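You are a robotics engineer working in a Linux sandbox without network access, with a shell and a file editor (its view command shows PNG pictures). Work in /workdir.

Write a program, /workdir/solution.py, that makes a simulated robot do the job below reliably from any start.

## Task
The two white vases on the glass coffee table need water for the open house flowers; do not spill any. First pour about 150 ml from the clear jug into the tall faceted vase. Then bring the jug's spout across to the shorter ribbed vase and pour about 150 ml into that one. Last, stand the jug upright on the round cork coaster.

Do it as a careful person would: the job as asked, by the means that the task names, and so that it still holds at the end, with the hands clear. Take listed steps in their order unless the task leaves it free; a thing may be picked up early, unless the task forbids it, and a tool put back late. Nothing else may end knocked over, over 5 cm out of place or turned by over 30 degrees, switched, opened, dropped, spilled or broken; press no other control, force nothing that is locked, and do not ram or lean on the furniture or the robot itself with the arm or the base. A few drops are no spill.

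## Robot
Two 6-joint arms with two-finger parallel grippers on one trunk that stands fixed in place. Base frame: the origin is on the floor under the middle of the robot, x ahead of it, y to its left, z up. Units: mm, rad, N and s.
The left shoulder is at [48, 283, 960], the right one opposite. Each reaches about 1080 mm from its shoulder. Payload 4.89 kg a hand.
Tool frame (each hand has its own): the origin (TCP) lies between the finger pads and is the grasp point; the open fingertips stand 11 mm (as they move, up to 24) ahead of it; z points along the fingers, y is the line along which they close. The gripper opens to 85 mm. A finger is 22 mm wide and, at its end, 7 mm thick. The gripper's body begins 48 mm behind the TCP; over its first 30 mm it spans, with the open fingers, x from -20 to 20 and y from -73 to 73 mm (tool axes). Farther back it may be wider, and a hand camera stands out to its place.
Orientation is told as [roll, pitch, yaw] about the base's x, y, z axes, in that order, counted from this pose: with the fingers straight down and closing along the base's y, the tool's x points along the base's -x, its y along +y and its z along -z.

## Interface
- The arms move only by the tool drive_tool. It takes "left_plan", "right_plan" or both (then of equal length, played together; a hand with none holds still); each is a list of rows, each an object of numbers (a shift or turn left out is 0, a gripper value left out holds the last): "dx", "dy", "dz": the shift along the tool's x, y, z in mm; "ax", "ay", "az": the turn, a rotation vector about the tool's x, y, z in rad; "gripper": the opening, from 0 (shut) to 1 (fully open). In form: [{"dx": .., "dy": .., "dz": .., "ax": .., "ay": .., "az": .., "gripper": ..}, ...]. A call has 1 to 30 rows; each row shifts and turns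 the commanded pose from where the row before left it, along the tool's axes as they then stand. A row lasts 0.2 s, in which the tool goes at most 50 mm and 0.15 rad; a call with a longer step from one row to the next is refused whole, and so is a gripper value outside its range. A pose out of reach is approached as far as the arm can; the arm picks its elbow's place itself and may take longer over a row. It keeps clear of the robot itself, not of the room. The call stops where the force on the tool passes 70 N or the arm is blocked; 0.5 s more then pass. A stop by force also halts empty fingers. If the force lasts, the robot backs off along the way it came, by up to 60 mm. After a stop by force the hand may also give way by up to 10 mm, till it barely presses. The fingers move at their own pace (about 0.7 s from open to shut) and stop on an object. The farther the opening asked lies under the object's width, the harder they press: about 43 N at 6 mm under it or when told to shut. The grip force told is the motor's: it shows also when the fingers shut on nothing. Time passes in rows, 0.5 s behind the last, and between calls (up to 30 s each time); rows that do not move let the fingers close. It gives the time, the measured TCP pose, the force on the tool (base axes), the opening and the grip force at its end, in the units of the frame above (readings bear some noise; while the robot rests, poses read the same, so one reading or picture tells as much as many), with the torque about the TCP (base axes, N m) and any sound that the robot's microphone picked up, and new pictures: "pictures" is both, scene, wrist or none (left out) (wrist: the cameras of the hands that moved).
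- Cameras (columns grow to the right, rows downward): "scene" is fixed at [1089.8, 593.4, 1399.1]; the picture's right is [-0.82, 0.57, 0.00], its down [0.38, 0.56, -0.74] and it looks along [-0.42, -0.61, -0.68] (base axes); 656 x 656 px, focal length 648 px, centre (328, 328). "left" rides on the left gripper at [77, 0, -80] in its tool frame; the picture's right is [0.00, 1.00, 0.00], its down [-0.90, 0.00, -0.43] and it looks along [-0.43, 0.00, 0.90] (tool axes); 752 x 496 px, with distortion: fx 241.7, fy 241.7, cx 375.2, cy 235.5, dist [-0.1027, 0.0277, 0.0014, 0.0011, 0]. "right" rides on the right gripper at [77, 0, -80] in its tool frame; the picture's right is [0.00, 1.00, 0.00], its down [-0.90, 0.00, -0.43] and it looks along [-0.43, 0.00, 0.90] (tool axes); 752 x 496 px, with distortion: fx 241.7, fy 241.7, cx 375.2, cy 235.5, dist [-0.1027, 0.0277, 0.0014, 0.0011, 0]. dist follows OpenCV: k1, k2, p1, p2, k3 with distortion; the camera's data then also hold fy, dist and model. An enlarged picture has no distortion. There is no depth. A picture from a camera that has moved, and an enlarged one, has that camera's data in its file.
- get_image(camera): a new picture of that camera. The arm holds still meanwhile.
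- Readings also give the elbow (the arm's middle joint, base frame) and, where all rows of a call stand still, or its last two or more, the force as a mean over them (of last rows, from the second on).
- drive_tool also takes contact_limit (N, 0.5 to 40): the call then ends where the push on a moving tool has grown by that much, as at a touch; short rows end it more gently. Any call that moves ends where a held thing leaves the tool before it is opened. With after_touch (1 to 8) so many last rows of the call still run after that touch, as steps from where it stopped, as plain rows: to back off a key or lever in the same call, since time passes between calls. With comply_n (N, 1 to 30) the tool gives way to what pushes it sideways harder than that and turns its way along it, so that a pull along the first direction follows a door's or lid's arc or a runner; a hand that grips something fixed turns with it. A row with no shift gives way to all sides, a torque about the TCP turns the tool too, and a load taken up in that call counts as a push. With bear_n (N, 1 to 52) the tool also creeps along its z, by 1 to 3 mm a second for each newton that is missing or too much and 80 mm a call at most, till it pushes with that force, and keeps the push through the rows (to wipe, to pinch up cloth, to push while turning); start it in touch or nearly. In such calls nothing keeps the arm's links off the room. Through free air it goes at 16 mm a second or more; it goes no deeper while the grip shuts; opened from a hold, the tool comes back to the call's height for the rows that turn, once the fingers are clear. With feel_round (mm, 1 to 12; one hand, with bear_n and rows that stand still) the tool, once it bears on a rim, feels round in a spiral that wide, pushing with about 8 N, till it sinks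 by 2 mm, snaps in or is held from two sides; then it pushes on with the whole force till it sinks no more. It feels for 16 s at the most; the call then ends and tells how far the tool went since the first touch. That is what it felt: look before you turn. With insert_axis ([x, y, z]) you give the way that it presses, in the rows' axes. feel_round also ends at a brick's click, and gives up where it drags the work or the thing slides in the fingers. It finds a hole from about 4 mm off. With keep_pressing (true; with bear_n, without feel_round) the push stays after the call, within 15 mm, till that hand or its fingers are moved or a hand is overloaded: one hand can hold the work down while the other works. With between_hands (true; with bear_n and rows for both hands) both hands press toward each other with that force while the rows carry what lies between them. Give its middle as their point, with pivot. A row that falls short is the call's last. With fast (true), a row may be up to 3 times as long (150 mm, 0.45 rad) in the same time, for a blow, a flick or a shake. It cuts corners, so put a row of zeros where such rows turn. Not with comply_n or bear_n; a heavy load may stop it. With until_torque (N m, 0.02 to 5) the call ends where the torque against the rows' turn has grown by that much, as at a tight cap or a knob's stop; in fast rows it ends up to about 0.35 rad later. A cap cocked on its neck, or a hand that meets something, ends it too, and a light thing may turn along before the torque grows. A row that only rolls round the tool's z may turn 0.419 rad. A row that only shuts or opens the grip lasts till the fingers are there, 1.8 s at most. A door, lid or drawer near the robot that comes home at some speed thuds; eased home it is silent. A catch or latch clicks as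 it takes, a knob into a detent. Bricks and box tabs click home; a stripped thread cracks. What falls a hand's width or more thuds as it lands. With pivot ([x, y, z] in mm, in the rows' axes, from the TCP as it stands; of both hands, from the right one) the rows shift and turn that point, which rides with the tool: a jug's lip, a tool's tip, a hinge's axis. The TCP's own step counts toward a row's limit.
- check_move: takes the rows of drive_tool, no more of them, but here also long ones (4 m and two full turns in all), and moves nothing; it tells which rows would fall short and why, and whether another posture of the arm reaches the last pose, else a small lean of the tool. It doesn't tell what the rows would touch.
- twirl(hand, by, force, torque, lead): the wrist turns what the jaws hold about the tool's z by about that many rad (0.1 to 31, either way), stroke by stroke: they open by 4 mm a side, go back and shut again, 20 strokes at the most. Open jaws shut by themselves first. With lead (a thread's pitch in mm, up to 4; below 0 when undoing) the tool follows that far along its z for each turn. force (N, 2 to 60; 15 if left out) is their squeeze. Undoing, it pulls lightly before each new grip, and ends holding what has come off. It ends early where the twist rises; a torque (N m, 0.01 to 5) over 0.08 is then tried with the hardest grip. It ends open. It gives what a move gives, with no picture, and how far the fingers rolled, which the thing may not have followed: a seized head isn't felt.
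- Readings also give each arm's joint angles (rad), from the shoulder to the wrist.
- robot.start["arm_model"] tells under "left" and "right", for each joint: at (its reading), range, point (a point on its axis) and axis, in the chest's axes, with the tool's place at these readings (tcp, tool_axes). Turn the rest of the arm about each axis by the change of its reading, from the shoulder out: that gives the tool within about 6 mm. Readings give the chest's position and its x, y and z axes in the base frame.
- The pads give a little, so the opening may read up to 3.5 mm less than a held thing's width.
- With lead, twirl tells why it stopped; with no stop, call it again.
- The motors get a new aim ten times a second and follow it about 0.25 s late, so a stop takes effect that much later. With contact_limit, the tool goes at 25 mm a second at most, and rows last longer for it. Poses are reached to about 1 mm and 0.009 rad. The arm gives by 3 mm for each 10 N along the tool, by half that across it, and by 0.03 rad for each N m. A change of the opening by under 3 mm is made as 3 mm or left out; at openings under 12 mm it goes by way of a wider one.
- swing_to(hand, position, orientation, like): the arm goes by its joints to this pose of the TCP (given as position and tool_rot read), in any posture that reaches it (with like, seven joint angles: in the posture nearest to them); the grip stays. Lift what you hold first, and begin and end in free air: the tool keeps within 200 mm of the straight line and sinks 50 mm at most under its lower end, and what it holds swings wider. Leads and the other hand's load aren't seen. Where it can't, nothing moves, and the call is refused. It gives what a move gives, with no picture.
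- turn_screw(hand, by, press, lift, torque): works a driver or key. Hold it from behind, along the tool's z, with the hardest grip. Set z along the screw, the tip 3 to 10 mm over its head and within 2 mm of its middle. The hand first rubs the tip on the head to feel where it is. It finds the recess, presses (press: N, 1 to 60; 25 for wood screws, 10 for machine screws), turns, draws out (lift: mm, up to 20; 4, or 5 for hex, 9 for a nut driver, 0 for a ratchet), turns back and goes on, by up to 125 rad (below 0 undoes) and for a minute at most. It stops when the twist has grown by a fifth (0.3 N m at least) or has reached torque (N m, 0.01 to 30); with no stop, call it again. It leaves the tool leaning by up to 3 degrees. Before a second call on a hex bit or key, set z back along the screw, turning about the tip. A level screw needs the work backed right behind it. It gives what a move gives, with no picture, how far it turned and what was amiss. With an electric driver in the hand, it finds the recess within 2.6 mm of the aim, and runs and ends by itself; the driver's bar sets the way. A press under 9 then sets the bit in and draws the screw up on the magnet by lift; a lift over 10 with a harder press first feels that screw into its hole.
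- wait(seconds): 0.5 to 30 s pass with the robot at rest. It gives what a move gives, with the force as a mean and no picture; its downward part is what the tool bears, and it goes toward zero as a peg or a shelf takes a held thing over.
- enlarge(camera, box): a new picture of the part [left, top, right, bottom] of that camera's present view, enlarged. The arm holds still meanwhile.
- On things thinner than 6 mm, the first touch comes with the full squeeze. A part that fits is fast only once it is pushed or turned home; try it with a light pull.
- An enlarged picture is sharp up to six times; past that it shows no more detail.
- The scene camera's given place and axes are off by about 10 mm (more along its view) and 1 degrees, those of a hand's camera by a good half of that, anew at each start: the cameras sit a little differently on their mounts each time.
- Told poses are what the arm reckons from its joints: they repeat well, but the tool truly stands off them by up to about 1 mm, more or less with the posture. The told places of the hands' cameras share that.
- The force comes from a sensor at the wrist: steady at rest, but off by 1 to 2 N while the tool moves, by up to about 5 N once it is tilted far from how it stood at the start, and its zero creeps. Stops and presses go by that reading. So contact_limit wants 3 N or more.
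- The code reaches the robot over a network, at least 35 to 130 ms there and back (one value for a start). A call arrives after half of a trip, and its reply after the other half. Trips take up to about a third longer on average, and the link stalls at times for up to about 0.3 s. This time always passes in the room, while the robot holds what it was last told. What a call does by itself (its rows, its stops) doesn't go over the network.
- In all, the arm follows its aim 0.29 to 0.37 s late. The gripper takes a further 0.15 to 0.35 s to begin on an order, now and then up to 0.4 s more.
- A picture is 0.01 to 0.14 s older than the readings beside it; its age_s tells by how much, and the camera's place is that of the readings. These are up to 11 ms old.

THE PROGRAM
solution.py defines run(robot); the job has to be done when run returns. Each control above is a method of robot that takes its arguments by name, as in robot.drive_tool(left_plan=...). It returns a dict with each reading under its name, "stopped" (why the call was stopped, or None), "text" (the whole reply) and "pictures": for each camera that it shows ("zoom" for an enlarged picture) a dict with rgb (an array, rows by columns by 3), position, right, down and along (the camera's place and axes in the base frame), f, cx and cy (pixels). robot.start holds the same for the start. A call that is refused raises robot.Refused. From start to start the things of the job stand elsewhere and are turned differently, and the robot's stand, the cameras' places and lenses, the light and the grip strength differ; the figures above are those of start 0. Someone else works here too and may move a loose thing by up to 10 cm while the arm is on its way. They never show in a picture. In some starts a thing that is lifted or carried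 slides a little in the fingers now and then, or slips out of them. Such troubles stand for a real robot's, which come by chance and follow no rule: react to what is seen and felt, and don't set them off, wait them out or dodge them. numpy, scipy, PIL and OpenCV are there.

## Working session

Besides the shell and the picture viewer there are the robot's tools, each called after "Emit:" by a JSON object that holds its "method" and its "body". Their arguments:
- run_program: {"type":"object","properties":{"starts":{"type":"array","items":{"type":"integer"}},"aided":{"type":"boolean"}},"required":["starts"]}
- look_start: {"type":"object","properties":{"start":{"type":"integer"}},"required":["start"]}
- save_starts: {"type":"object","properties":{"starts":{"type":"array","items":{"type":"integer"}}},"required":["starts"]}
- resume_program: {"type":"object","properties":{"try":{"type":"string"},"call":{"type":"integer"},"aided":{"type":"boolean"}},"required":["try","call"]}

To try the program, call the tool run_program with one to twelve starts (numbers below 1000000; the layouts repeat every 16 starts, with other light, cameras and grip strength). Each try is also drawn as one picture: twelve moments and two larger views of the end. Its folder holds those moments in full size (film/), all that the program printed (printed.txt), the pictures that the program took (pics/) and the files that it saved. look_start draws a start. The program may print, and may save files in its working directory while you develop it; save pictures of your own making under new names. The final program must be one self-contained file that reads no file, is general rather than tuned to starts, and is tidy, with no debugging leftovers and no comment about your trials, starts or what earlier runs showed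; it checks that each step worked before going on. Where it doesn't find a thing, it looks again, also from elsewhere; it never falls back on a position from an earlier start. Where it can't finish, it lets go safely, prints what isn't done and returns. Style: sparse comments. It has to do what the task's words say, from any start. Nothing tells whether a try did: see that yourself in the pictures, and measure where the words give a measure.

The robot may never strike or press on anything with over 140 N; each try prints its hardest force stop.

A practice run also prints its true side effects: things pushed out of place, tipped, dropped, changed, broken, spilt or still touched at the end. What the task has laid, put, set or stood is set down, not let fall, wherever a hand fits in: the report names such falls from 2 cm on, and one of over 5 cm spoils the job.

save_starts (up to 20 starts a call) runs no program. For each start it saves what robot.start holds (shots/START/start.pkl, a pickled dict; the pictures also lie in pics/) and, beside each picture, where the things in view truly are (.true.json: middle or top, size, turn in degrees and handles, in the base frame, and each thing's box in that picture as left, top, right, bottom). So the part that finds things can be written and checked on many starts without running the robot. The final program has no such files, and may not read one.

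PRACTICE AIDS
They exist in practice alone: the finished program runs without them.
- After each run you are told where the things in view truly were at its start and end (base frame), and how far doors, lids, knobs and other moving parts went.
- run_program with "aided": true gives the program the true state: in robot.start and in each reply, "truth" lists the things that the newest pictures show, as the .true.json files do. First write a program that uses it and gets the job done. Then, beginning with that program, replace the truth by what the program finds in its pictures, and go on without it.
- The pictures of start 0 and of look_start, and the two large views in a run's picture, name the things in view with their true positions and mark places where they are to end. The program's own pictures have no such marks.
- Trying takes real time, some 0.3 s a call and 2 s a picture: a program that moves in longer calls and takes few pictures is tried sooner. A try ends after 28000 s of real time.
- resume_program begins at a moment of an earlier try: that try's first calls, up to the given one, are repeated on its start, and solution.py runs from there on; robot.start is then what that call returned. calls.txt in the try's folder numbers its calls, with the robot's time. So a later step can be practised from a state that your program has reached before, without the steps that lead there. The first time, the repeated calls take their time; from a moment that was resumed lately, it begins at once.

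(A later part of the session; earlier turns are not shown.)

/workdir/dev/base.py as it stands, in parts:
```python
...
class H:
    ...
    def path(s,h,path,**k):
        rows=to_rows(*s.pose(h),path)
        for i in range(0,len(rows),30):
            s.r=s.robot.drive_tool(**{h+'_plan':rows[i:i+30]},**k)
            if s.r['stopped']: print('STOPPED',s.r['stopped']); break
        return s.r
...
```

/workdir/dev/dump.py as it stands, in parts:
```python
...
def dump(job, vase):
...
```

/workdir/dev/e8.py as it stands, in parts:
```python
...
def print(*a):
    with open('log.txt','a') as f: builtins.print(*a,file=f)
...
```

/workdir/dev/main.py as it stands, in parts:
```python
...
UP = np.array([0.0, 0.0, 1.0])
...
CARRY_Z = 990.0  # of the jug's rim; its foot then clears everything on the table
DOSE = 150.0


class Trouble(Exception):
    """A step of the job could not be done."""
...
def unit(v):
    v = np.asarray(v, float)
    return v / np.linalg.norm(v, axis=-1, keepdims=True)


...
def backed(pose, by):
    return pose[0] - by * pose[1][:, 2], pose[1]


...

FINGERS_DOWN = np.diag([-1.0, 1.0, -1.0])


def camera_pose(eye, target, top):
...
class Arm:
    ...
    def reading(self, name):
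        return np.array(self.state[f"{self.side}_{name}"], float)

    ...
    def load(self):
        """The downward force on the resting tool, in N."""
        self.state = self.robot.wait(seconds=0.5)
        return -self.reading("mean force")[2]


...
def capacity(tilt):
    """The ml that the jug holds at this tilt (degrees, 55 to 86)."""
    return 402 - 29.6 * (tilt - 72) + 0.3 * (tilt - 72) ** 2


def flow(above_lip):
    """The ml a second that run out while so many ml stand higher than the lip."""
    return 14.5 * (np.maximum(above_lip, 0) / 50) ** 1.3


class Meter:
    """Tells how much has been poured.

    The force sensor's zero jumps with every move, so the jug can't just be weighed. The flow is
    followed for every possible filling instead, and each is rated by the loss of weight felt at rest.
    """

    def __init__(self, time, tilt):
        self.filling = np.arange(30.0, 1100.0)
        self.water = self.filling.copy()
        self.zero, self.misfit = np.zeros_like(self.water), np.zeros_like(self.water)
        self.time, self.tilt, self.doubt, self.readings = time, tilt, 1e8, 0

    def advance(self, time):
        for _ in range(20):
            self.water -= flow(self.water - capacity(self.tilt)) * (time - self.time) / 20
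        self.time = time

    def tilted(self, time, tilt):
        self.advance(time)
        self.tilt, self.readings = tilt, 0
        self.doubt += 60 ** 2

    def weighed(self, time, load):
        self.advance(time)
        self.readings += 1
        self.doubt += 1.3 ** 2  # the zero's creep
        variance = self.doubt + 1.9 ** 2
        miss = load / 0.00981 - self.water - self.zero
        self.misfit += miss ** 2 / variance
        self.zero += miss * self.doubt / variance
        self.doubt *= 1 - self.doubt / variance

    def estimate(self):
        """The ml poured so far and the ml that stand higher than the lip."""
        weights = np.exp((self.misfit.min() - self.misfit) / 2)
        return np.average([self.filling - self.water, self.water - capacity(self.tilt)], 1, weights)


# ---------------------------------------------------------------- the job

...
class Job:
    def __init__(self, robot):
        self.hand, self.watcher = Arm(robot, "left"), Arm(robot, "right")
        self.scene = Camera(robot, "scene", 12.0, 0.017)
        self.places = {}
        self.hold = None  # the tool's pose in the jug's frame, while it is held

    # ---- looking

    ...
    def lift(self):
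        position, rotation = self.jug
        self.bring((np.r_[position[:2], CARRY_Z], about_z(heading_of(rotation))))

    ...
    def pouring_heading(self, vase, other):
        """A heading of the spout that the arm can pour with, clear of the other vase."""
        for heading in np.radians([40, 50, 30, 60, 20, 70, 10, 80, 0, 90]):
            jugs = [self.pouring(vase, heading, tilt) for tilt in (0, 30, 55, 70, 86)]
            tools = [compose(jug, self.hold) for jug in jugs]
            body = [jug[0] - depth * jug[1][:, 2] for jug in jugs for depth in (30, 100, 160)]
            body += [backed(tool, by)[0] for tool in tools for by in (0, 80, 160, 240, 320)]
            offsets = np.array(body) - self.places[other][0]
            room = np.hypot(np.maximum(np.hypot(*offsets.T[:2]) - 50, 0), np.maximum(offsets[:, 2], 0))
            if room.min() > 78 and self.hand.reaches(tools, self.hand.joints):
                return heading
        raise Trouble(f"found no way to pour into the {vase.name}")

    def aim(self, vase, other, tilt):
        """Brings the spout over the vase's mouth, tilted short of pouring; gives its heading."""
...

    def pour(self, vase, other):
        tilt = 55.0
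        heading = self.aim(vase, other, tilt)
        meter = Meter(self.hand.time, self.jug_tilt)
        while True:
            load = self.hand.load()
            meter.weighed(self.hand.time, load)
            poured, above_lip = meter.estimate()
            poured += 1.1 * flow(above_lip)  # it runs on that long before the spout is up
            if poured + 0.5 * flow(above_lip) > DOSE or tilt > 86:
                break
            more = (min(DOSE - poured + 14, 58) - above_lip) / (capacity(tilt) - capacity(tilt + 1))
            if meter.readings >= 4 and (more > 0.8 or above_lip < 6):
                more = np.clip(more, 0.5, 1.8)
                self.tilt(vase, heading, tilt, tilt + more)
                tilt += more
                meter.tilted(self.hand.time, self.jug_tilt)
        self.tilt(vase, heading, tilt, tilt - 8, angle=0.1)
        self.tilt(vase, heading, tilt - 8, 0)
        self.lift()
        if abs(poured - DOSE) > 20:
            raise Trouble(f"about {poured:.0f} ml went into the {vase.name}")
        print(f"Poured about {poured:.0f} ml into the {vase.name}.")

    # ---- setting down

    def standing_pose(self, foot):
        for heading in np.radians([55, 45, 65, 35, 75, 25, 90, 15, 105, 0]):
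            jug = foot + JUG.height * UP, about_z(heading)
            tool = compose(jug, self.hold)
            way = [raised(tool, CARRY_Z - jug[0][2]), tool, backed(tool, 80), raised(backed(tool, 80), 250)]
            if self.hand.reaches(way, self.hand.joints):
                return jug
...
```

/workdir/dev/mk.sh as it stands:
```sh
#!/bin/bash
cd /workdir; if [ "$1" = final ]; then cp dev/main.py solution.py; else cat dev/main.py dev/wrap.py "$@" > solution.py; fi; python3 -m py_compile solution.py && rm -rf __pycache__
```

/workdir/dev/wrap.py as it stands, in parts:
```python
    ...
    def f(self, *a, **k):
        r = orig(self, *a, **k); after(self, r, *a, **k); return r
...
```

```bash
cd /workdir && cat dev/e5.py dev/e6.py; head -c 2500 runs/006_start8/log.txt; echo; head -c 1500 runs/007_start8/log.txt
```

```text
def run(robot):
    h=H(robot); hand='left'; p,R=h.pose(hand); out=[]
    def rep(n,sec=1):
        r=h.r=robot.wait(seconds=sec); P,Q=h.pose(hand)
        print(n,r['time_s'],np.array(r['left_mean force']),np.array(r['left_wrist_torque']),r['left_opening'],P-p,np.degrees(Rot.from_matrix(R.T@Q).as_rotvec()))
    rep('s')
    def d(rows): h.r=robot.drive_tool(left_plan=rows)
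    for i in range(8): d([{'az':.05}]*3+[{'az':-.05}]*3); rep('roll')
    for i in range(8): d([{'dy':-5}]*3+[{'dy':5}]*3); rep('updown')
    for i in range(4): d([{'dy':5}]*3+[{'dy':-5}]*3); rep('downup')
    for i in range(6): d([{'dy':-1}]+[{'dy':1}]); rep('tiny')
    for i in range(3): d([{}]*5); rep('still')
    for i in range(12): d([{'az':.002}]); rep('creep')
def run(robot):
    h=H(robot); hand='left'; L=[]
    RG=frame([0,-1,0],[1,0,0]); G=np.array([-71,-8,128.]); LIP=np.array([62,0,208.]); V=np.array([1002,187,741.])
    hd=np.radians(45); d=Rz(hd)[:,0]
    def at(th,back=8,hi=15):
        Q=Rz(hd)@Ry(np.radians(th)); lip=V-d*back+[0,0,hi]
        return lip+Q@(G-LIP),Q@RG
    def log(n):
        r=h.r; P,R=h.pose(hand); th=np.degrees(np.arctan2(-R[2,0],abs(R[2,1])))
        L.append((n,{k:v for k,v in r.items() if k!='pictures'}))
        print(n,r['time_s'],round(th,2),r['left_force'][2],r.get('left_mean force'),r['left_wrist_torque'],r['left_opening'])
    def poll(n):
        for i in range(n): h.r=robot.wait(seconds=.5); log('  w')
    def go(th,**k): h.go(hand,*at(th,8,max(18,18+(66-th)*2)),step=10,turn=.05); log(f'go{th}')
    go(63); poll(4); go(66); poll(4); go(68); poll(6); go(70); poll(14); go(72); poll(14); go(75); poll(14); go(70); poll(4); go(75); poll(6); go(77); poll(10); go(70); poll(3)
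    pickle.dump(L,open('L.pkl','wb'))
s 36.2 [  1.11  -2.84 -15.16] [-0.68 -0.12  0.41] 77.0 [0. 0. 0.] [0. 0. 0.]
roll 39.7 [  2.23  -2.65 -15.41] [-0.68 -0.14  0.39] 77.0 [-0.3  0.3  0.5] [-0.29 -0.    0.23]
roll 43.2 [  1.79  -2.44 -14.64] [-0.71 -0.03  0.39] 77.8 [-0.4 -0.1  0.4] [-0.17 -0.06  0.11]
roll 46.8 [  2.28  -3.22 -15.16] [-0.72 -0.09  0.48] 77.8 [-0.7  0.3  0.5] [0.11 0.   0.11]
roll 50.2 [  2.08  -2.51 -14.47] [-0.7  -0.02  0.36] 77.8 [-0.8 -0.3  0.1] [-0.17  0.    0.  ]
roll 53.7 [  2.07  -2.51 -14.85] [-0.7  -0.09  0.41] 77.8 [-0.3  0.1  0.4] [-0.17  0.    0.  ]
roll 57.2 [  2.4   -3.18 -15.02] [-0.71 -0.11  0.48] 77.8 [-0.7  0.   0. ] [-0.11  0.   -0.  ]
roll 60.7 [  1.46  -3.03 -14.92] [-0.69 -0.06  0.46] 77.8 [-0.2  0.4  0.6] [-0.17  0.    0.  ]
roll 64.2 [  2.06  -2.45 -15.03] [-0.7  -0.13  0.34] 77.8 [-0.1 -0.3  0.5] [0.11 0.   0.  ]
updown 67.8 [  2.12  -3.   -14.93] [-0.68 -0.09  0.45] 77.8 [-0.5  0.1  0.1] [0.11 0.   0.  ]
updown 71.2 [  2.16  -3.26 -15.54] [-0.67 -0.18  0.47] 77.8 [-0.1  0.4  0.4] [0.11 0.   0.  ]
updown 74.7 [  2.23  -3.01 -14.81] [-0.7  -0.07  0.37] 77.8 [-0.5 -0.3  0.3] [0.11 0.   0.  ]
updown 78.2 [  2.06  -2.51 -14.48] [-0.7   0.    0.33] 77.8 [0.  0.1 0.1] [0.11 0.   0.  ]
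updown 81.8 [  1.97  -3.17 -15.19] [-0.7  -0.09  0.5 ] 78.1 [-0.5  0.5  0.1] [0.11 0.   0.  ]
updown 85.2 [  1.86  -2.92 -15.34] [-0.69 -0.11  0.43] 78.1 [-0.6  0.   0.1] [0.11 0.   0.  ]
updown 88.8 [  2.3   -2.56 -15.19] [-0.71 -0.12  0.38] 78.1 [-0.1  0.4  0.1] [0.11 0.   0.  ]
updown 92.3 [  2.11  -3.16 -14.8 ] [-0.72 -0.06  0.46] 78.1 [-0.3  0.6  0.1] [0.11 0.   0.  ]
downup 95.8 [  2.47  -2.79 -15.35] [-0.71 -0.17  0.4 ] 78.1 [-0.3  0.   0. ] [0.11 0.   0.  ]
downup 99.3 [  2.21  -3.01 -15.06] [-0.7  -0.12  0.46] 78.1 [-0.3  0.2  0. ] [0.11 0.   0.  ]
downup 102.8 [  2.27  -2.8  -14.6 ] [-0.7  -0.06  0.45] 78.1 [-0.7  0.3  0.5] [0.11 0.   0.  ]
downup 106.3 [  1.69  -2.86 -14.67] [-0.7  -0.04  0.45] 78.1 [ 0.  -0.1  0.7] [0.11 0.   0.  ]
tiny 109.0 [  2.1   -2.84 -14.64] [-0.71 -0.01  0.43] 78.1 [0.1 0.1 0. ] [0.11 0.   0.  ]
tiny 111.8 [  1.86  -2.98 -14.78] [-0.71 -0.06  0.44] 78.1 [-0.2  0.2  0.2] [0.11 0.   0.  ]
tiny 114.6 [  1.68  -2.91 -14.55] [-0.71  0.01  0.45] 78.1 [0.  0.3 0.2] [0.11 0.   0.  ]
tiny 117.3 [  2.15  -2.9  -14.95] [-0.7  -0.11  0.4 ] 78.1 [-0.8  0.1  0. ] [0.11 0.   0.  ]
tiny 120.0 [  1.83  -2.99 -15.34] [-0.69 -0.11  0.42] 78.1 [-0.6  0.2  0. ] [0.11 0.   0.  ]
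tiny 122.7 [  1.41  -2.94 -15.1 ] [-0.69 -0.1   0.4 ] 78.1 [-0.4  0.3  0.1] [0.11 0
go63 104.7 62.91 -14.6 None [0.25, -0.2, 0.24] 78.1
  w 105.8 62.91 -14.5 [0.62, -2.87, -14.55] [0.26, -0.19, 0.23] 78.1
  w 106.8 62.91 -14.6 [0.59, -2.85, -14.56] [0.25, -0.19, 0.22] 78.1
  w 107.9 62.91 -14.8 [0.61, -2.86, -14.6] [0.23, -0.21, 0.26] 78.1
  w 109.0 62.91 -14.4 [0.59, -2.85, -14.58] [0.27, -0.18, 0.26] 78.1
go66 110.1 65.72 -15.0 None [0.22, -0.28, 0.24] 78.1
  w 111.2 65.72 -15.2 [0.69, -2.88, -15.18] [0.2, -0.29, 0.23] 78.1
  w 112.2 65.72 -15.0 [0.66, -2.89, -15.18] [0.22, -0.28, 0.2] 78.1
  w 113.3 65.72 -15.3 [0.66, -2.86, -15.14] [0.19, -0.31, 0.28] 78.1
  w 114.3 65.72 -15.2 [0.62, -2.89, -15.16] [0.2, -0.3, 0.24] 78.1
go68 115.3 68.01 -14.7 None [0.26, -0.23, 0.17] 78.1
  w 116.3 68.01 -14.7 [1.07, -2.82, -14.71] [0.27, -0.25, 0.21] 78.1
  w 117.4 68.01 -14.6 [1.06, -2.81, -14.62] [0.27, -0.25, 0.2] 78.1
  w 118.5 68.01 -14.6 [1.05, -2.78, -14.54] [0.25, -0.26, 0.19] 78.1
  w 119.5 68.01 -14.6 [1.04, -2.78, -14.45] [0.25, -0.26, 0.2] 78.1
  w 120.6 68.01 -14.4 [1.03, -2.79, -14.37] [0.27, -0.24, 0.17] 78.1
  w 121.6 68.01 -14.4 [0.98, -2.78, -14.31] [0.26, -0.24, 0.19] 78.1
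go70 122.6 70.02 -14.8 None [0.23, -0.34, 0.21] 78.1
  w 123.6 70.02 -14.6 [0.49, -2.35, -14.48] [0.24, -0.34, 0.21] 78.1
  w 124.7 70.02 -14.4 [0.46, -2.34, -14.36] [0.24, -0.34, 0.18] 78.1
  w 125.9 70.02 -14.2 [0.48, -2.36, -14.23] [0.25, -0.33, 0.2] 78.1
  w 127.0 70.02 -14.3 [0.47, -2.34, -14.16] [0.23, -0.34, 0.2] 78.1
  w 128.0 70.02 -14.1 [0.46, -2.32, -14.11] [0.25, -0.33
```

```bash
cd /workdir && cat > dev/t_tq.py <<'E'
import pickle,numpy as np,sys
sys.path.insert(0,'dev')
from main import *
np.set_printoptions(precision=3,suppress=True,linewidth=200)
L=pickle.load(open('runs/007_start8/L.pkl','rb'))
print(L[1][1].keys()); print(L[1][1]['text'])
seg=[]
for n,r in L:
    if n.startswith('go'): seg.append([n]); continue
    R=Rotation.from_euler('xyz',r['left_tool_rot']).as_matrix()@FINGERS_DOWN
    z=R[:,2]; a=unit(np.cross(UP,z))
    F=np.array(r['left_mean force']); f=np.array(r['left_force']); T=np.array(r['left_wrist_torque'])
    seg[-1].append((r['time_s'],F[2],f[2],T@a,T@z,T[2]))
for s in seg:
    d=np.array(s[1:]); 
    for arm in(.15,): print(s[0],'W',(-d[:,1]/.00981).round(),'\n     M',((d[:,3]-arm*d[:,1])/.16/.00981).round(),'\n     f',((d[:,2]-d[:,1])/.00981).round())
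E
python3 dev/t_tq.py
```

```text
dict_keys(['stopped', 'text', 'time_s', 'left_position', 'left_tool_rot', 'left_force', 'left_mean force', 'left_wrist_torque', 'left_opening', 'left_gripper_force', 'left_joint angles', 'left_elbow', 'right_position', 'right_tool_rot', 'right_force', 'right_mean force', 'right_wrist_torque', 'right_opening', 'right_gripper_force', 'right_joint angles', 'right_elbow', 'chest position', 'chest axes'])
time_s: 105.8
left_position: [908.5, 82.9, 846.6]
left_tool_rot: [1.573, -1.098, -2.353]
left_force: [0.8, -2.9, -14.5]
left_mean force: [0.62, -2.87, -14.55]
left_wrist_torque: [0.26, -0.19, 0.23]
left_opening: 78.1
left_gripper_force: 0.1
left_joint angles: [0.049, 1.037, 0.0, 1.161, 0.627, -0.84, 2.669]
left_elbow: [425.0, 395.0, 1177.2]
right_position: [898.3, -36.8, 813.7]
right_tool_rot: [-2.92, 1.569, 1.457]
right_force: [4.3, 1.1, 1.4]
right_mean force: [4.25, 1.21, 1.32]
right_wrist_torque: [-0.26, 0.08, 0.58]
right_opening: 85.3
right_gripper_force: 0.0
right_joint angles: [0.026, 1.281, 0.0, 0.731, 0.449, -0.361, 0.007]
right_elbow: [467.1, -402.0, 1081.1]
chest position: [0.5, 0.1, 960.1]
chest axes: [[1.0, 0.0, -0.0004], [0.0, 1.0, 0.0], [0.0004, 0.0, 1.0]]
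go63 W [1483. 1484. 1488. 1486.] 
     M [1421. 1417. 1403. 1433.] 
     f [  5.  -4. -20.  18.]
go66 W [1547. 1547. 1543. 1545.] 
     M [1411. 1424. 1393. 1404.] 
     f [ -2.  18. -16.  -4.]
go68 W [1499. 1490. 1482. 1473. 1465. 1459.] 
     M [1415. 1407. 1385. 1377. 1387. 1377.] 
     f [  1.   2.  -6. -15.  -3.  -9.]
go70 W [1476. 1464. 1451. 1443. 1438. 1430. 1428. 1423. 1421. 1418. 1417. 1418. 1418. 1414.] 
     M [1339. 1327. 1324. 1304. 1313. 1319. 1299. 1312. 1283. 1285. 1293. 1307. 1307. 1285.] 
     f [-12.  -4.   3. -14.   1.   3.  -9.   6. -16. -19. -10.   1.  11. -13.]
go72 W [1312. 1305. 1296. 1294. 1287. 1282. 1283. 1279. 1276. 1277. 1275. 1274. 1277. 1275.] 
     M [1266. 1260. 1256. 1267. 1257. 1270. 1267. 1249. 1228. 1256. 1232. 1231. 1234. 1255.] 
     f [-13. -10.  -9.   9.  13.  18.  19.   5. -18.  23.  -9. -10.  -7.  11.]
go75 W [1271. 1256. 1242. 1235. 1227. 1225. 1220. 1219. 1218. 1218. 1218. 1218. 1216. 1215.] 
     M [1214. 1191. 1191. 1200. 1183. 1185. 1163. 1162. 1183. 1174. 1174. 1179. 1181. 1171.] 
     f [-3. -8. -2. 12.  4. 12. -3. -4. 15.  5.  5.  5. 13.  2.]
go70 W [1192. 1187. 1190. 1190.] 
     M [1174. 1179. 1182. 1164.] 
     f [-11.   4.  -3. -13.]
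go75 W [1218. 1219. 1218. 1219. 1218. 1219.] 
     M [1155. 1179. 1151. 1161. 1178. 1161.] 
     f [-15.   6. -15. -14.   5.  -4.]
go77 W [1186. 1172. 1167. 1163. 1159. 1155. 1154. 1152. 1152. 1148.] 
     M [1184. 1131. 1122. 1104. 1128. 1142. 1141. 1125. 1125. 1117.] 
     f [ 34. -10. -25. -30.  -3.  13.  12.   0.   0. -14.]
go70 W [1135. 1136. 1131.] 
     M [1126. 1141. 1128.] 
     f [ 3. 14.  0.]
```

```bash
cd /workdir && cat > solution.py <<'E'
import pickle
def run(robot):
    L=[]
    def log(n,r): L.append((n,{k:v for k,v in r.items() if k not in('pictures','text')}))
    def poll(n,s=.5):
        for i in range(n): log('w',robot.wait(seconds=s))
    poll(60)
    for i in range(30):
        log('m',robot.drive_tool(left_plan=[{'az':.03},{'az':-.03}])); poll(8)
    log('m',robot.drive_tool(left_plan=[{'az':.03},{'az':-.03}]))
    for i in range(40): log('s',robot.drive_tool(left_plan=[{}]*3))
    for i in range(10): log('l',robot.wait(seconds=4))
    pickle.dump(L,open('L.pkl','wb'))
E
```

```text
(no output)
```

Emit:
{"method": "resume_program", "body": {"try": "015_start35", "call": 77, "aided": true}}

```text
start 35: the program ran to its end; ended at 575 s after 381 calls; force stops 0; side effects: jug tipped; jug is still touched; picture: runs/016_start35/film.png
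truly, at the start (base frame, mm): water jug middle [601.0, 449.0, 565.0], turned 102.0 degrees; tall faceted vase middle [924.0, 157.0, 603.0], turned 6.0 degrees; ribbed vase middle [773.0, 76.0, 561.0], turned -90.0 degrees; coaster top [555.0, 28.0, 466.0], turned 17.0 degrees
truly, at the end (base frame, mm): water jug middle [812.0, 61.0, 810.0], turned -142.0 degrees; tall faceted vase middle [924.0, 157.0, 603.0], turned 6.0 degrees; ribbed vase middle [773.0, 76.0, 561.0], turned -90.0 degrees; coaster top [555.0, 28.0, 466.0], turned 17.0 degrees; wire star middle [841.0, -195.0, 600.0], turned -90.0 degrees; grey tray middle [836.0, 100.0, 482.0], turned -123.0 degrees
truly, parts that move: boxwood sprigs turns from -10 (shut) to 10 (open) degrees: 0 at the start, 0 to 0.2 on the way, 0.2 at the end
```

```bash
cd /workdir && cat > dev/t_tq.py <<'E'
import pickle,numpy as np,sys
sys.path.insert(0,'dev')
from main import *
np.set_printoptions(precision=3,suppress=True,linewidth=200)
L=pickle.load(open('runs/016_start35/L.pkl','rb'))
rows=[];g=0
for n,r in L:
    if n=='m': g+=1; continue
    R=Rotation.from_euler('xyz',r['left_tool_rot']).as_matrix()@FINGERS_DOWN
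    z=R[:,2]; a=unit(np.cross(UP,z)); B=np.c_[a,UP,z]
    rows.append(np.r_[r['time_s'],g,'wsl'.index(n),np.array(r['left_mean force'])@B,np.array(r['left_force'])@B,np.array(r['left_wrist_torque'])@B])
D=np.array(rows); print(z)
t,g,k=D[:,:3].T; F,f,T=D[:,3:6],D[:,6:9],D[:,9:12]
for name,m in(('w',k==0),('s',k==1),('l',k==2)):
    X=np.c_[F[m,:2],(f-F)[m,:2],np.ones(m.sum())]
    for j in range(3):
        c,*_=np.linalg.lstsq(X,T[m,j],rcond=None); print(name,j,c,(T[m,j]-X@c).std().round(4))
    print('f-F',(f-F)[m].std(0))
m=k==0
X=np.c_[F[m,1],(f-F)[m,1],np.ones(m.sum())]; c=np.linalg.lstsq(X,T[m,0],rcond=None)[0]; r=(T[m,0]-X@c)/.16/.00981
print('first 60, by 10',r[:60].reshape(-1,10).mean(1), r[:60].std())
s=r[60:].reshape(-1,8); print('seg means',s.mean(1).round(1),'sd',s.mean(1).std(),'within',s.std(1,ddof=1).mean(),'diff',np.diff(s.mean(1)).std()/2**.5)
print('force seg',(F[m,1][60:].reshape(-1,8).mean(1)/.00981).round())
print('force first',(F[m,1][:60]/.00981).round())
print('autocorr',[round(np.mean(r[j:]*r[:len(r)-j])/r.var(),2) for j in range(12)])
print(np.diff(t[k==1])[:5], (F[k==1,1]/.00981).round())
print('tq all', (T[:,0]-c[0]*F[:,1]-c[1]*(f-F)[:,1]-c[2])[k==1].reshape(-1,10).mean(1)/.16/.00981)
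E
python3 dev/t_tq.py
```

```text
[ 0.671 -0.742  0.   ]
w 0 [ 0.027  0.13  -0.002  0.138  1.757] 0.009
w 1 [-0.163  0.005 -0.135  0.001  0.055] 0.0085
w 2 [ 0.033 -0.005  0.001 -0.001  0.01 ] 0.0101
f-F [0.125 0.128 0.126]
s 0 [-0.012  0.15   0.003  0.14   2.097] 0.0062
s 1 [-0.147 -0.046 -0.145 -0.009 -0.779] 0.0082
s 2 [ 0.005  0.027 -0.003 -0.008  0.559] 0.0044
f-F [0.135 0.118 0.139]
l 0 [ 0.008 -0.036 -0.002  0.131 -0.902] 0.0038
l 1 [-0.163 -0.008 -0.146 -0.018 -0.17 ] 0.0017
l 2 [-0.016  0.11   0.001 -0.032  1.902] 0.0031
f-F [0.125 0.113 0.09 ]
first 60, by 10 [-9.609 -8.295 -4.739 -6.483 -9.099 -9.074] 4.515529202264376
seg means [ 5.  -1.1  1.2  8.4  0.2  3.6 -5.4  0.1 -2.3 -1.9 -3.1 -4.  -9.2 -3.  -4.7  3.4  6.   0.2 -0.1  0.7  4.6  9.5  3.6  3.8  9.5  3.6  8.  10.1  6.   6.4] sd 4.849534867548773 within 3.8799517456656845 diff 3.3389609652234093
force seg [-1707. -1683. -1625. -1685. -1655. -1634. -1641. -1655. -1665. -1650. -1668. -1667. -1631. -1646. -1608. -1639. -1614. -1654. -1697. -1684. -1692. -1682. -1676. -1670. -1668. -1644. -1634. -1683.
 -1687. -1652.]
force first [-1674. -1674. -1675. -1675. -1675. -1676. -1677. -1675. -1674. -1676. -1677. -1677. -1679. -1678. -1677. -1680. -1679. -1680. -1682. -1681. -1683. -1687. -1688. -1683. -1685. -1685. -1686. -1686.
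 -1687. -1684. -1685. -1683. -1683. -1682. -1682. -1684. -1683. -1686. -1683. -1684. -1683. -1680. -1678. -1680. -1681. -1680. -1681. -1684. -1683. -1682. -1684. -1684. -1683. -1683. -1678. -1680.
 -1679. -1678. -1677. -1676.]
autocorr [np.float64(1.0), np.float64(0.64), np.float64(0.61), np.float64(0.57), np.float64(0.56), np.float64(0.54), np.float64(0.53), np.float64(0.47), np.float64(0.42), np.float64(0.44), np.float64(0.46), np.float64(0.47)]
[1.3 1.2 1.3 1.3 1.3] [-1646. -1645. -1642. -1637. -1639. -1637. -1636. -1639. -1639. -1643. -1639. -1638. -1643. -1641. -1640. -1644. -1645. -1642. -1643. -1640. -1639. -1639. -1643. -1640. -1641. -1640. -1637. -1639.
 -1635. -1638. -1640. -1635. -1640. -1640. -1641. -1643. -1644. -1643. -1640. -1640.]
tq all [7.827 6.914 7.853 9.188]
```

```bash
cd /workdir && cat > dev/t_tq.py <<'E'
import pickle,numpy as np,sys
sys.path.insert(0,'dev')
from main import *
np.set_printoptions(precision=3,suppress=True,linewidth=200)
L=pickle.load(open('runs/016_start35/L.pkl','rb'))
rows=[];g=0
for n,r in L:
    if n=='m': g+=1; continue
    R=Rotation.from_euler('xyz',r['left_tool_rot']).as_matrix()@FINGERS_DOWN
    z=R[:,2]; a=unit(np.cross(UP,z)); B=np.c_[a,UP,np.cross(a,UP)]
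    f=np.array(r['left_force']); M=np.array(r['left_wrist_torque'])+np.cross(.141*z,f)
    rows.append(np.r_[r['time_s'],g,'wsl'.index(n),np.array(r['left_mean force'])@B,f@B,M@B,z[2],R[2,0]])
D=np.array(rows)
t,g,k=D[:,:3].T; F,f,M=D[:,3:6],D[:,6:9],D[:,9:12]; zz=D[:,12]
m=k==0
s=lambda v:v[m][60:].reshape(-1,8).mean(1)
y=s(M[:,0])/.129/.00981
print(y.round(),'\n',s(zz)*1000,'\n',s(D[:,13]))
print('within',(M[m,0][60:].reshape(-1,8)/.129/.00981).std(1,ddof=1).mean())
for name,X in (('none',np.zeros((30,0))),('F',np.c_[s(F[:,1])]),('zz',np.c_[s(zz)]),('F zz',np.c_[s(F[:,1]),s(zz)]),('F3 zz',np.c_[s(F[:,0]),s(F[:,1]),s(F[:,2]),s(zz)])):
    dX=np.diff(X,axis=0); c=np.linalg.lstsq(dX,np.diff(y),rcond=None)[0]; r=y-X@c
    print(name,c,'diff sd',np.diff(r).std().round(2),'sd',r.std().round(2)); print('   ',(r-r.mean()).round())
print(M[m,0][:60].reshape(-1,10).mean(1)/.129/.00981,M[k==1,0].reshape(-1,10).mean(1)/.129/.00981,M[k==2,0]/.129/.00981)
print('about tool z',s(M[:,2])/.129/.00981); print('about up',s(M[:,1])/.129/.00981)
E
python3 dev/t_tq.py
```

```text
[1539. 1531. 1535. 1543. 1533. 1538. 1527. 1533. 1530. 1531. 1529. 1528. 1522. 1530. 1528. 1538. 1541. 1533. 1532. 1533. 1538. 1544. 1537. 1537. 1545. 1537. 1543. 1545. 1540. 1541.] 
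 [ 0.123  0.123 -1.085  0.722  0.123 -1.084  0.122 -1.084 -2.898 -3.502  4.358  1.324  0.123 -1.088  3.132  1.323  1.923  1.332  0.123 -2.279  0.122  0.123 -1.088 -2.294 -2.285 -3.961  3.152 -1.084
 -3.512 -1.081] 
 [0.799 0.797 0.797 0.8   0.797 0.797 0.8   0.797 0.797 0.797 0.796 0.799 0.797 0.796 0.799 0.8   0.8   0.797 0.796 0.8   0.8   0.797 0.796 0.797 0.799 0.796 0.796 0.797 0.796 0.799]
within 4.807665869687917
none [] diff sd 5.76 sd 5.89
    [  3.  -4.  -0.   7.  -2.   2.  -9.  -2.  -6.  -5.  -6.  -7. -13.  -6.  -7.   2.   6.  -2.  -3.  -2.   3.   9.   2.   2.   9.   2.   8.  10.   4.   6.]
F [-4.366] diff sd 5.63 sd 5.69
    [  1.  -5.   1.   6.  -2.   3.  -8.  -2.  -6.  -4.  -7.  -8. -12.  -5.  -5.   3.   8.  -2.  -5.  -3.   2.   8.   1.   1.   9.   3.   9.   9.   3.   6.]
zz [235.585] diff sd 5.72 sd 5.96
    [  3.  -4.  -0.   7.  -2.   3.  -9.  -2.  -5.  -4.  -7.  -8. -13.  -6.  -8.   2.   5.  -2.  -3.  -2.   3.   9.   2.   2.  10.   3.   7.  10.   5.   6.]
F zz [ -4.63  280.737] diff sd 5.58 sd 5.76
    [  1.  -5.   1.   6.  -2.   4.  -8.  -2.  -5.  -3.  -8.  -8. -12.  -5.  -6.   3.   7.  -2.  -5.  -3.   1.   8.   1.   2.   9.   4.   8.   9.   4.   6.]
F3 zz [  8.846  -6.114  -0.974 266.23 ] diff sd 5.35 sd 5.61
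    [  2.  -6.  -1.   5.  -1.   5.  -6.  -1.  -6.  -3.  -7.  -8. -11.  -5.  -7.  -0.   8.  -2.  -4.  -3.   2.   7.  -1.   3.   8.   5.   7.   9.   5.   8.]
[1520.818 1522.392 1526.68  1524.505 1521.335 1521.393] [1543.064 1541.952 1543.124 1544.704] [1541.599 1546.938 1546.955 1541.113 1546.918 1535.797 1541.636 1541.619 1552.219 1546.917]
about tool z [63.866 69.674 68.308 77.148 65.829 70.213 69.674 75.361 70.169 72.346 78.633 72.12  75.64  72.766 80.793 80.359 79.639 80.406 79.214 87.595 85.313 81.184 78.257 81.146 81.091 82.595 79.18  81.076
 90.209 95.528]
about up [-20.908 -15.387 -20.026 -26.294 -26.306 -27.832 -26.793 -32.965 -30.793 -23.361 -19.587 -20.467 -16.968 -25.691 -23.984 -27.673 -20.399 -27.537 -27.201 -25.6   -30.355 -27.015 -23.867 -27.287
 -26.09  -22.52  -31.986 -32.558 -32.794 -27.287]
```

```bash
cd /workdir && cp dev/main.py dev/main_v1.py
python3 - <<'E'
import re
s=open('dev/main.py').read()
a=s.index('class Meter:'); b=s.index('# ---------------------------------------------------------------- the job')
s=s[:a]+'''class Meter:
    """Tells how much has been poured: a particle filter that follows the flow and checks it by weighing.

    It takes the jug's weight in ml from two sources. The force is smooth, but its zero jumps with
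    every move; the moment about the wrist is noisier, but its zero stays.
    """

    COUNT = 30000
    NOISE, CREEP, JUMP, LATENESS = np.array([[1.9, 4.8], [1.3, 0.5], [60, 3.0], [0, 0.3]])[..., None]

    def __init__(self, time, tilt):
        self.random = np.random.default_rng(0)
        self.above_lip, self.poured = np.linspace(50 - capacity(tilt), 30, self.COUNT), np.zeros(self.COUNT)
        self.zeros, self.doubt = np.zeros((2, self.COUNT)), np.full((2, 1), 1e8)
        self.time, self.tilt, self.readings = time, tilt, 0

    def scatter(self, size, chance=1.0):
        return self.random.normal(0, size, self.COUNT) * (self.random.random(self.COUNT) < chance)

    def advance(self, time):
        step = (time - self.time) / 10 * (1 + self.scatter(0.08))
        for _ in range(10):
            gone = flow(self.above_lip) * step
            self.above_lip -= gone
            self.poured += gone
        self.above_lip += self.scatter(50, chance=0.002)  # the jug may pivot or slide in the hand
        self.zeros[1] += self.scatter(50, chance=0.002)
        self.time = time

    def tilted(self, time, tilt):
        self.advance(time)
        self.above_lip += capacity(self.tilt) - capacity(tilt) + self.scatter(3)
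        self.doubt += self.JUMP ** 2
        self.tilt, self.readings = tilt, 0

    def weighed(self, time, weights):
        """Gives the ml poured so far and the ml that stand higher than the lip."""
        self.advance(time)
        self.readings += 1
        self.doubt += self.CREEP ** 2
        variance = self.doubt + self.NOISE ** 2
        miss = weights[:, None] + self.poured + self.LATENESS * flow(self.above_lip) - self.zeros
        self.zeros += miss * self.doubt / variance
        self.doubt *= 1 - self.doubt / variance
        misfit = (miss ** 2 / variance).sum(0)
        shares = np.cumsum(np.exp((misfit.min() - misfit) / 2))
        kept = np.searchsorted(shares, (np.arange(self.COUNT) + 0.5) / self.COUNT * shares[-1])
        self.above_lip, self.poured, self.zeros = self.above_lip[kept], self.poured[kept], self.zeros[:, kept]
        return np.median(self.poured), np.median(self.above_lip)


'''+s[b:]

a=s.index('    def pour(self, vase, other):'); b=s.index('    # ---- setting down')
s=s[:a]+'''    def weigh(self):
        """The resting jug's weight in ml of water, by the force and by the moment about the force sensor."""
        load = self.hand.load()
        tool, jug = self.hand.pose, self.jug
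        sensor = backed(tool, SENSOR_BEHIND)[0]
        moment = 1000 * self.hand.reading("wrist_torque") + np.cross(tool[0] - sensor, self.hand.reading("force"))
        across = jug[1][:, 1]
        return np.array([load, moment @ np.cross(UP, across) / ((jug[0] - sensor) @ across)]) / 0.00981

    def pour(self, vase, other):
        tilt = self.dry_tilt
        heading = self.aim(vase, other, tilt)
        meter = Meter(self.hand.time, self.jug_tilt)
        while True:
            weights = self.weigh()
            poured, above_lip = meter.weighed(self.hand.time, weights)
            poured += 1.1 * flow(above_lip)  # it runs on that long before the spout is up
            if poured + max(0.5 * flow(above_lip), 2) > DOSE or (tilt >= FULL_TILT and meter.readings > 15):
                break
            more = (min(DOSE - poured + 24, 58) - above_lip) / (capacity(tilt) - capacity(tilt + 1))
            if meter.readings >= 4 and more > 0.55 and tilt < FULL_TILT:
                more = min(more, 1.8)
                self.tilt(vase, heading, tilt, tilt + more)
                tilt += more
                meter.tilted(self.hand.time, self.jug_tilt)
        self.dry_tilt = max(tilt - 7, 55)
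        self.tilt(vase, heading, tilt, tilt - 8, angle=0.1)
        self.tilt(vase, heading, tilt - 8, 0)
        self.lift()
        if abs(poured - DOSE) > 20:
            raise Trouble(f"about {poured:.0f} ml went into the {vase.name}")
        print(f"Poured about {poured:.0f} ml into the {vase.name}.")

'''+s[b:]
s=s.replace('''DOSE = 150.0
''','''DOSE = 150.0
FULL_TILT = 88.0  # degrees at which the jug runs empty
''')
s=s.replace('''FINGERS_DOWN = np.diag([-1.0, 1.0, -1.0])
''','''FINGERS_DOWN = np.diag([-1.0, 1.0, -1.0])
SENSOR_BEHIND = 141.0  # from the TCP to the wrist's force sensor
''')
s=s.replace('''        self.hold = None  # the tool's pose in the jug's frame, while it is held
''','''        self.hold = None  # the tool's pose in the jug's frame, while it is held
        self.dry_tilt = 55.0  # degrees at which nothing runs out yet
''')
s=s.replace('for tilt in (0, 30, 55, 70, 86)]','for tilt in (0, 30, 55, 70, FULL_TILT + 1)]')
s=s.replace('(degrees, 55 to 86)','(degrees, 55 and more)')
open('dev/main.py','w').write(s)
E
cat dev/e10.py; python3 -c "
import json
for s in range(16):
    T={t['name']:t for t in json.load(open(f'/workdir/shots/{s}/pics/000_scene.true.json'))['things']}
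    print(s,{k[:6]:(v.get('centre') or v.get('top'))[:2] for k,v in T.items()}, T.get('grey tray',{}).get('size'), T.get('grey tray',{}).get('yaw'))
"
```

```text
def _run(robot):
    job = Job(robot); H = job.hand
    job.watcher.move(camera_pose(*RIGHT_VIEWS[1]))
    first = True
    for xy in [(611, 427), (560, 450), (580, 300), (560, 156), (650, 500), (500, 350), (500, 100)]:
        for h in (35, 50, 65, 80, 95, 108):
            grasp = compose((np.r_[xy, JUG.z], about_z(np.radians(h))), IN_HANDLE); pre = backed(grasp, 80); above = raised(pre, 250)
            qa = H.solve(above, SIDEWAYS); q = None if qa is None else H.solve(pre, qa)
            if first: H.swing(compose((np.r_[700, 300, JUG.z + 250], about_z(1.2)), IN_HANDLE), SIDEWAYS); first = False
            P = [H.pose, above, raised(pre, 60), pre, grasp]
            rows = [dict(zip(("dx", "dy", "dz", "ax", "ay", "az"), np.concatenate(step_between(a, b)).tolist())) for a, b in zip(P, P[1:])]
            r = robot.check_move(left_plan=rows)
            note(xy, h, q, None if q is None else H.forward(q)[2][2:].round().tolist(), r['text'][:330].replace('\n', ' '))
    note({k: v for k, v in r.items() if k != 'text'})
0 {'water ': [696.0, 327.0], 'tall f': [1017.0, 91.0], 'ribbed': [987.0, -44.0], 'coaste': [717.0, 78.0]} None None
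1 {'water ': [756.0, 206.0], 'tall f': [1043.0, 187.0], 'ribbed': [948.0, 76.0], 'coaste': [726.0, 10.0]} None None
2 {'water ': [780.0, 324.0], 'tall f': [1067.0, 305.0], 'ribbed': [972.0, 194.0], 'coaste': [750.0, 85.0]} None None
3 {'water ': [601.0, 449.0], 'tall f': [924.0, 157.0], 'ribbed': [773.0, 76.0], 'coaste': [555.0, 28.0]} None None
4 {'water ': [706.0, 233.0], 'tall f': [1017.0, 13.0], 'ribbed': [922.0, -98.0], 'coaste': [708.0, -285.0]} None None
5 {'water ': [654.0, 206.0], 'tall f': [941.0, 187.0], 'ribbed': [846.0, 76.0], 'coaste': [621.0, -83.0], 'boxwoo': [932.0, 446.0]} None None
6 {'water ': [599.0, 156.0], 'tall f': [886.0, 137.0], 'ribbed': [791.0, 26.0], 'coaste': [569.0, -40.0]} None None
7 {'water ': [778.0, 315.0], 'tall f': [1045.0, 82.0], 'ribbed': [918.0, -67.0], 'coaste': [698.0, -184.0]} None None
8 {'water ': [715.0, 206.0], 'tall f': [1002.0, 187.0], 'ribbed': [907.0, 76.0], 'coaste': [680.0, -20.0]} None None
9 {'water ': [730.0, 292.0], 'tall f': [1017.0, 273.0], 'ribbed': [922.0, 162.0], 'coaste': [695.0, -18.0]} None None
10 {'water ': [581.0, 206.0], 'tall f': [868.0, 187.0], 'ribbed': [773.0, 76.0], 'coaste': [553.0, 22.0]} None None
11 {'water ': [730.0, 328.0], 'tall f': [1017.0, 309.0], 'ribbed': [922.0, 198.0], 'coaste': [706.0, 92.0]} None None
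12 {'water ': [727.0, 206.0], 'tall f': [1014.0, 187.0], 'ribbed': [919.0, 76.0], 'coaste': [707.0, -69.0]} None None
13 {'water ': [752.0, 391.0], 'tall f': [1017.0, 138.0], 'ribbed': [922.0, 27.0], 'coaste': [709.0, -57.0]} None None
14 {'water ': [734.0, 156.0], 'tall f': [1021.0, 137.0], 'ribbed': [926.0, 26.0], 'coaste': [703.0, -7.0]} None None
15 {'water ': [639.0, 256.0], 'tall f': [937.0, 264.0], 'ribbed': [831.0, 126.0], 'coaste': [609.0, 60.0]} None None
```

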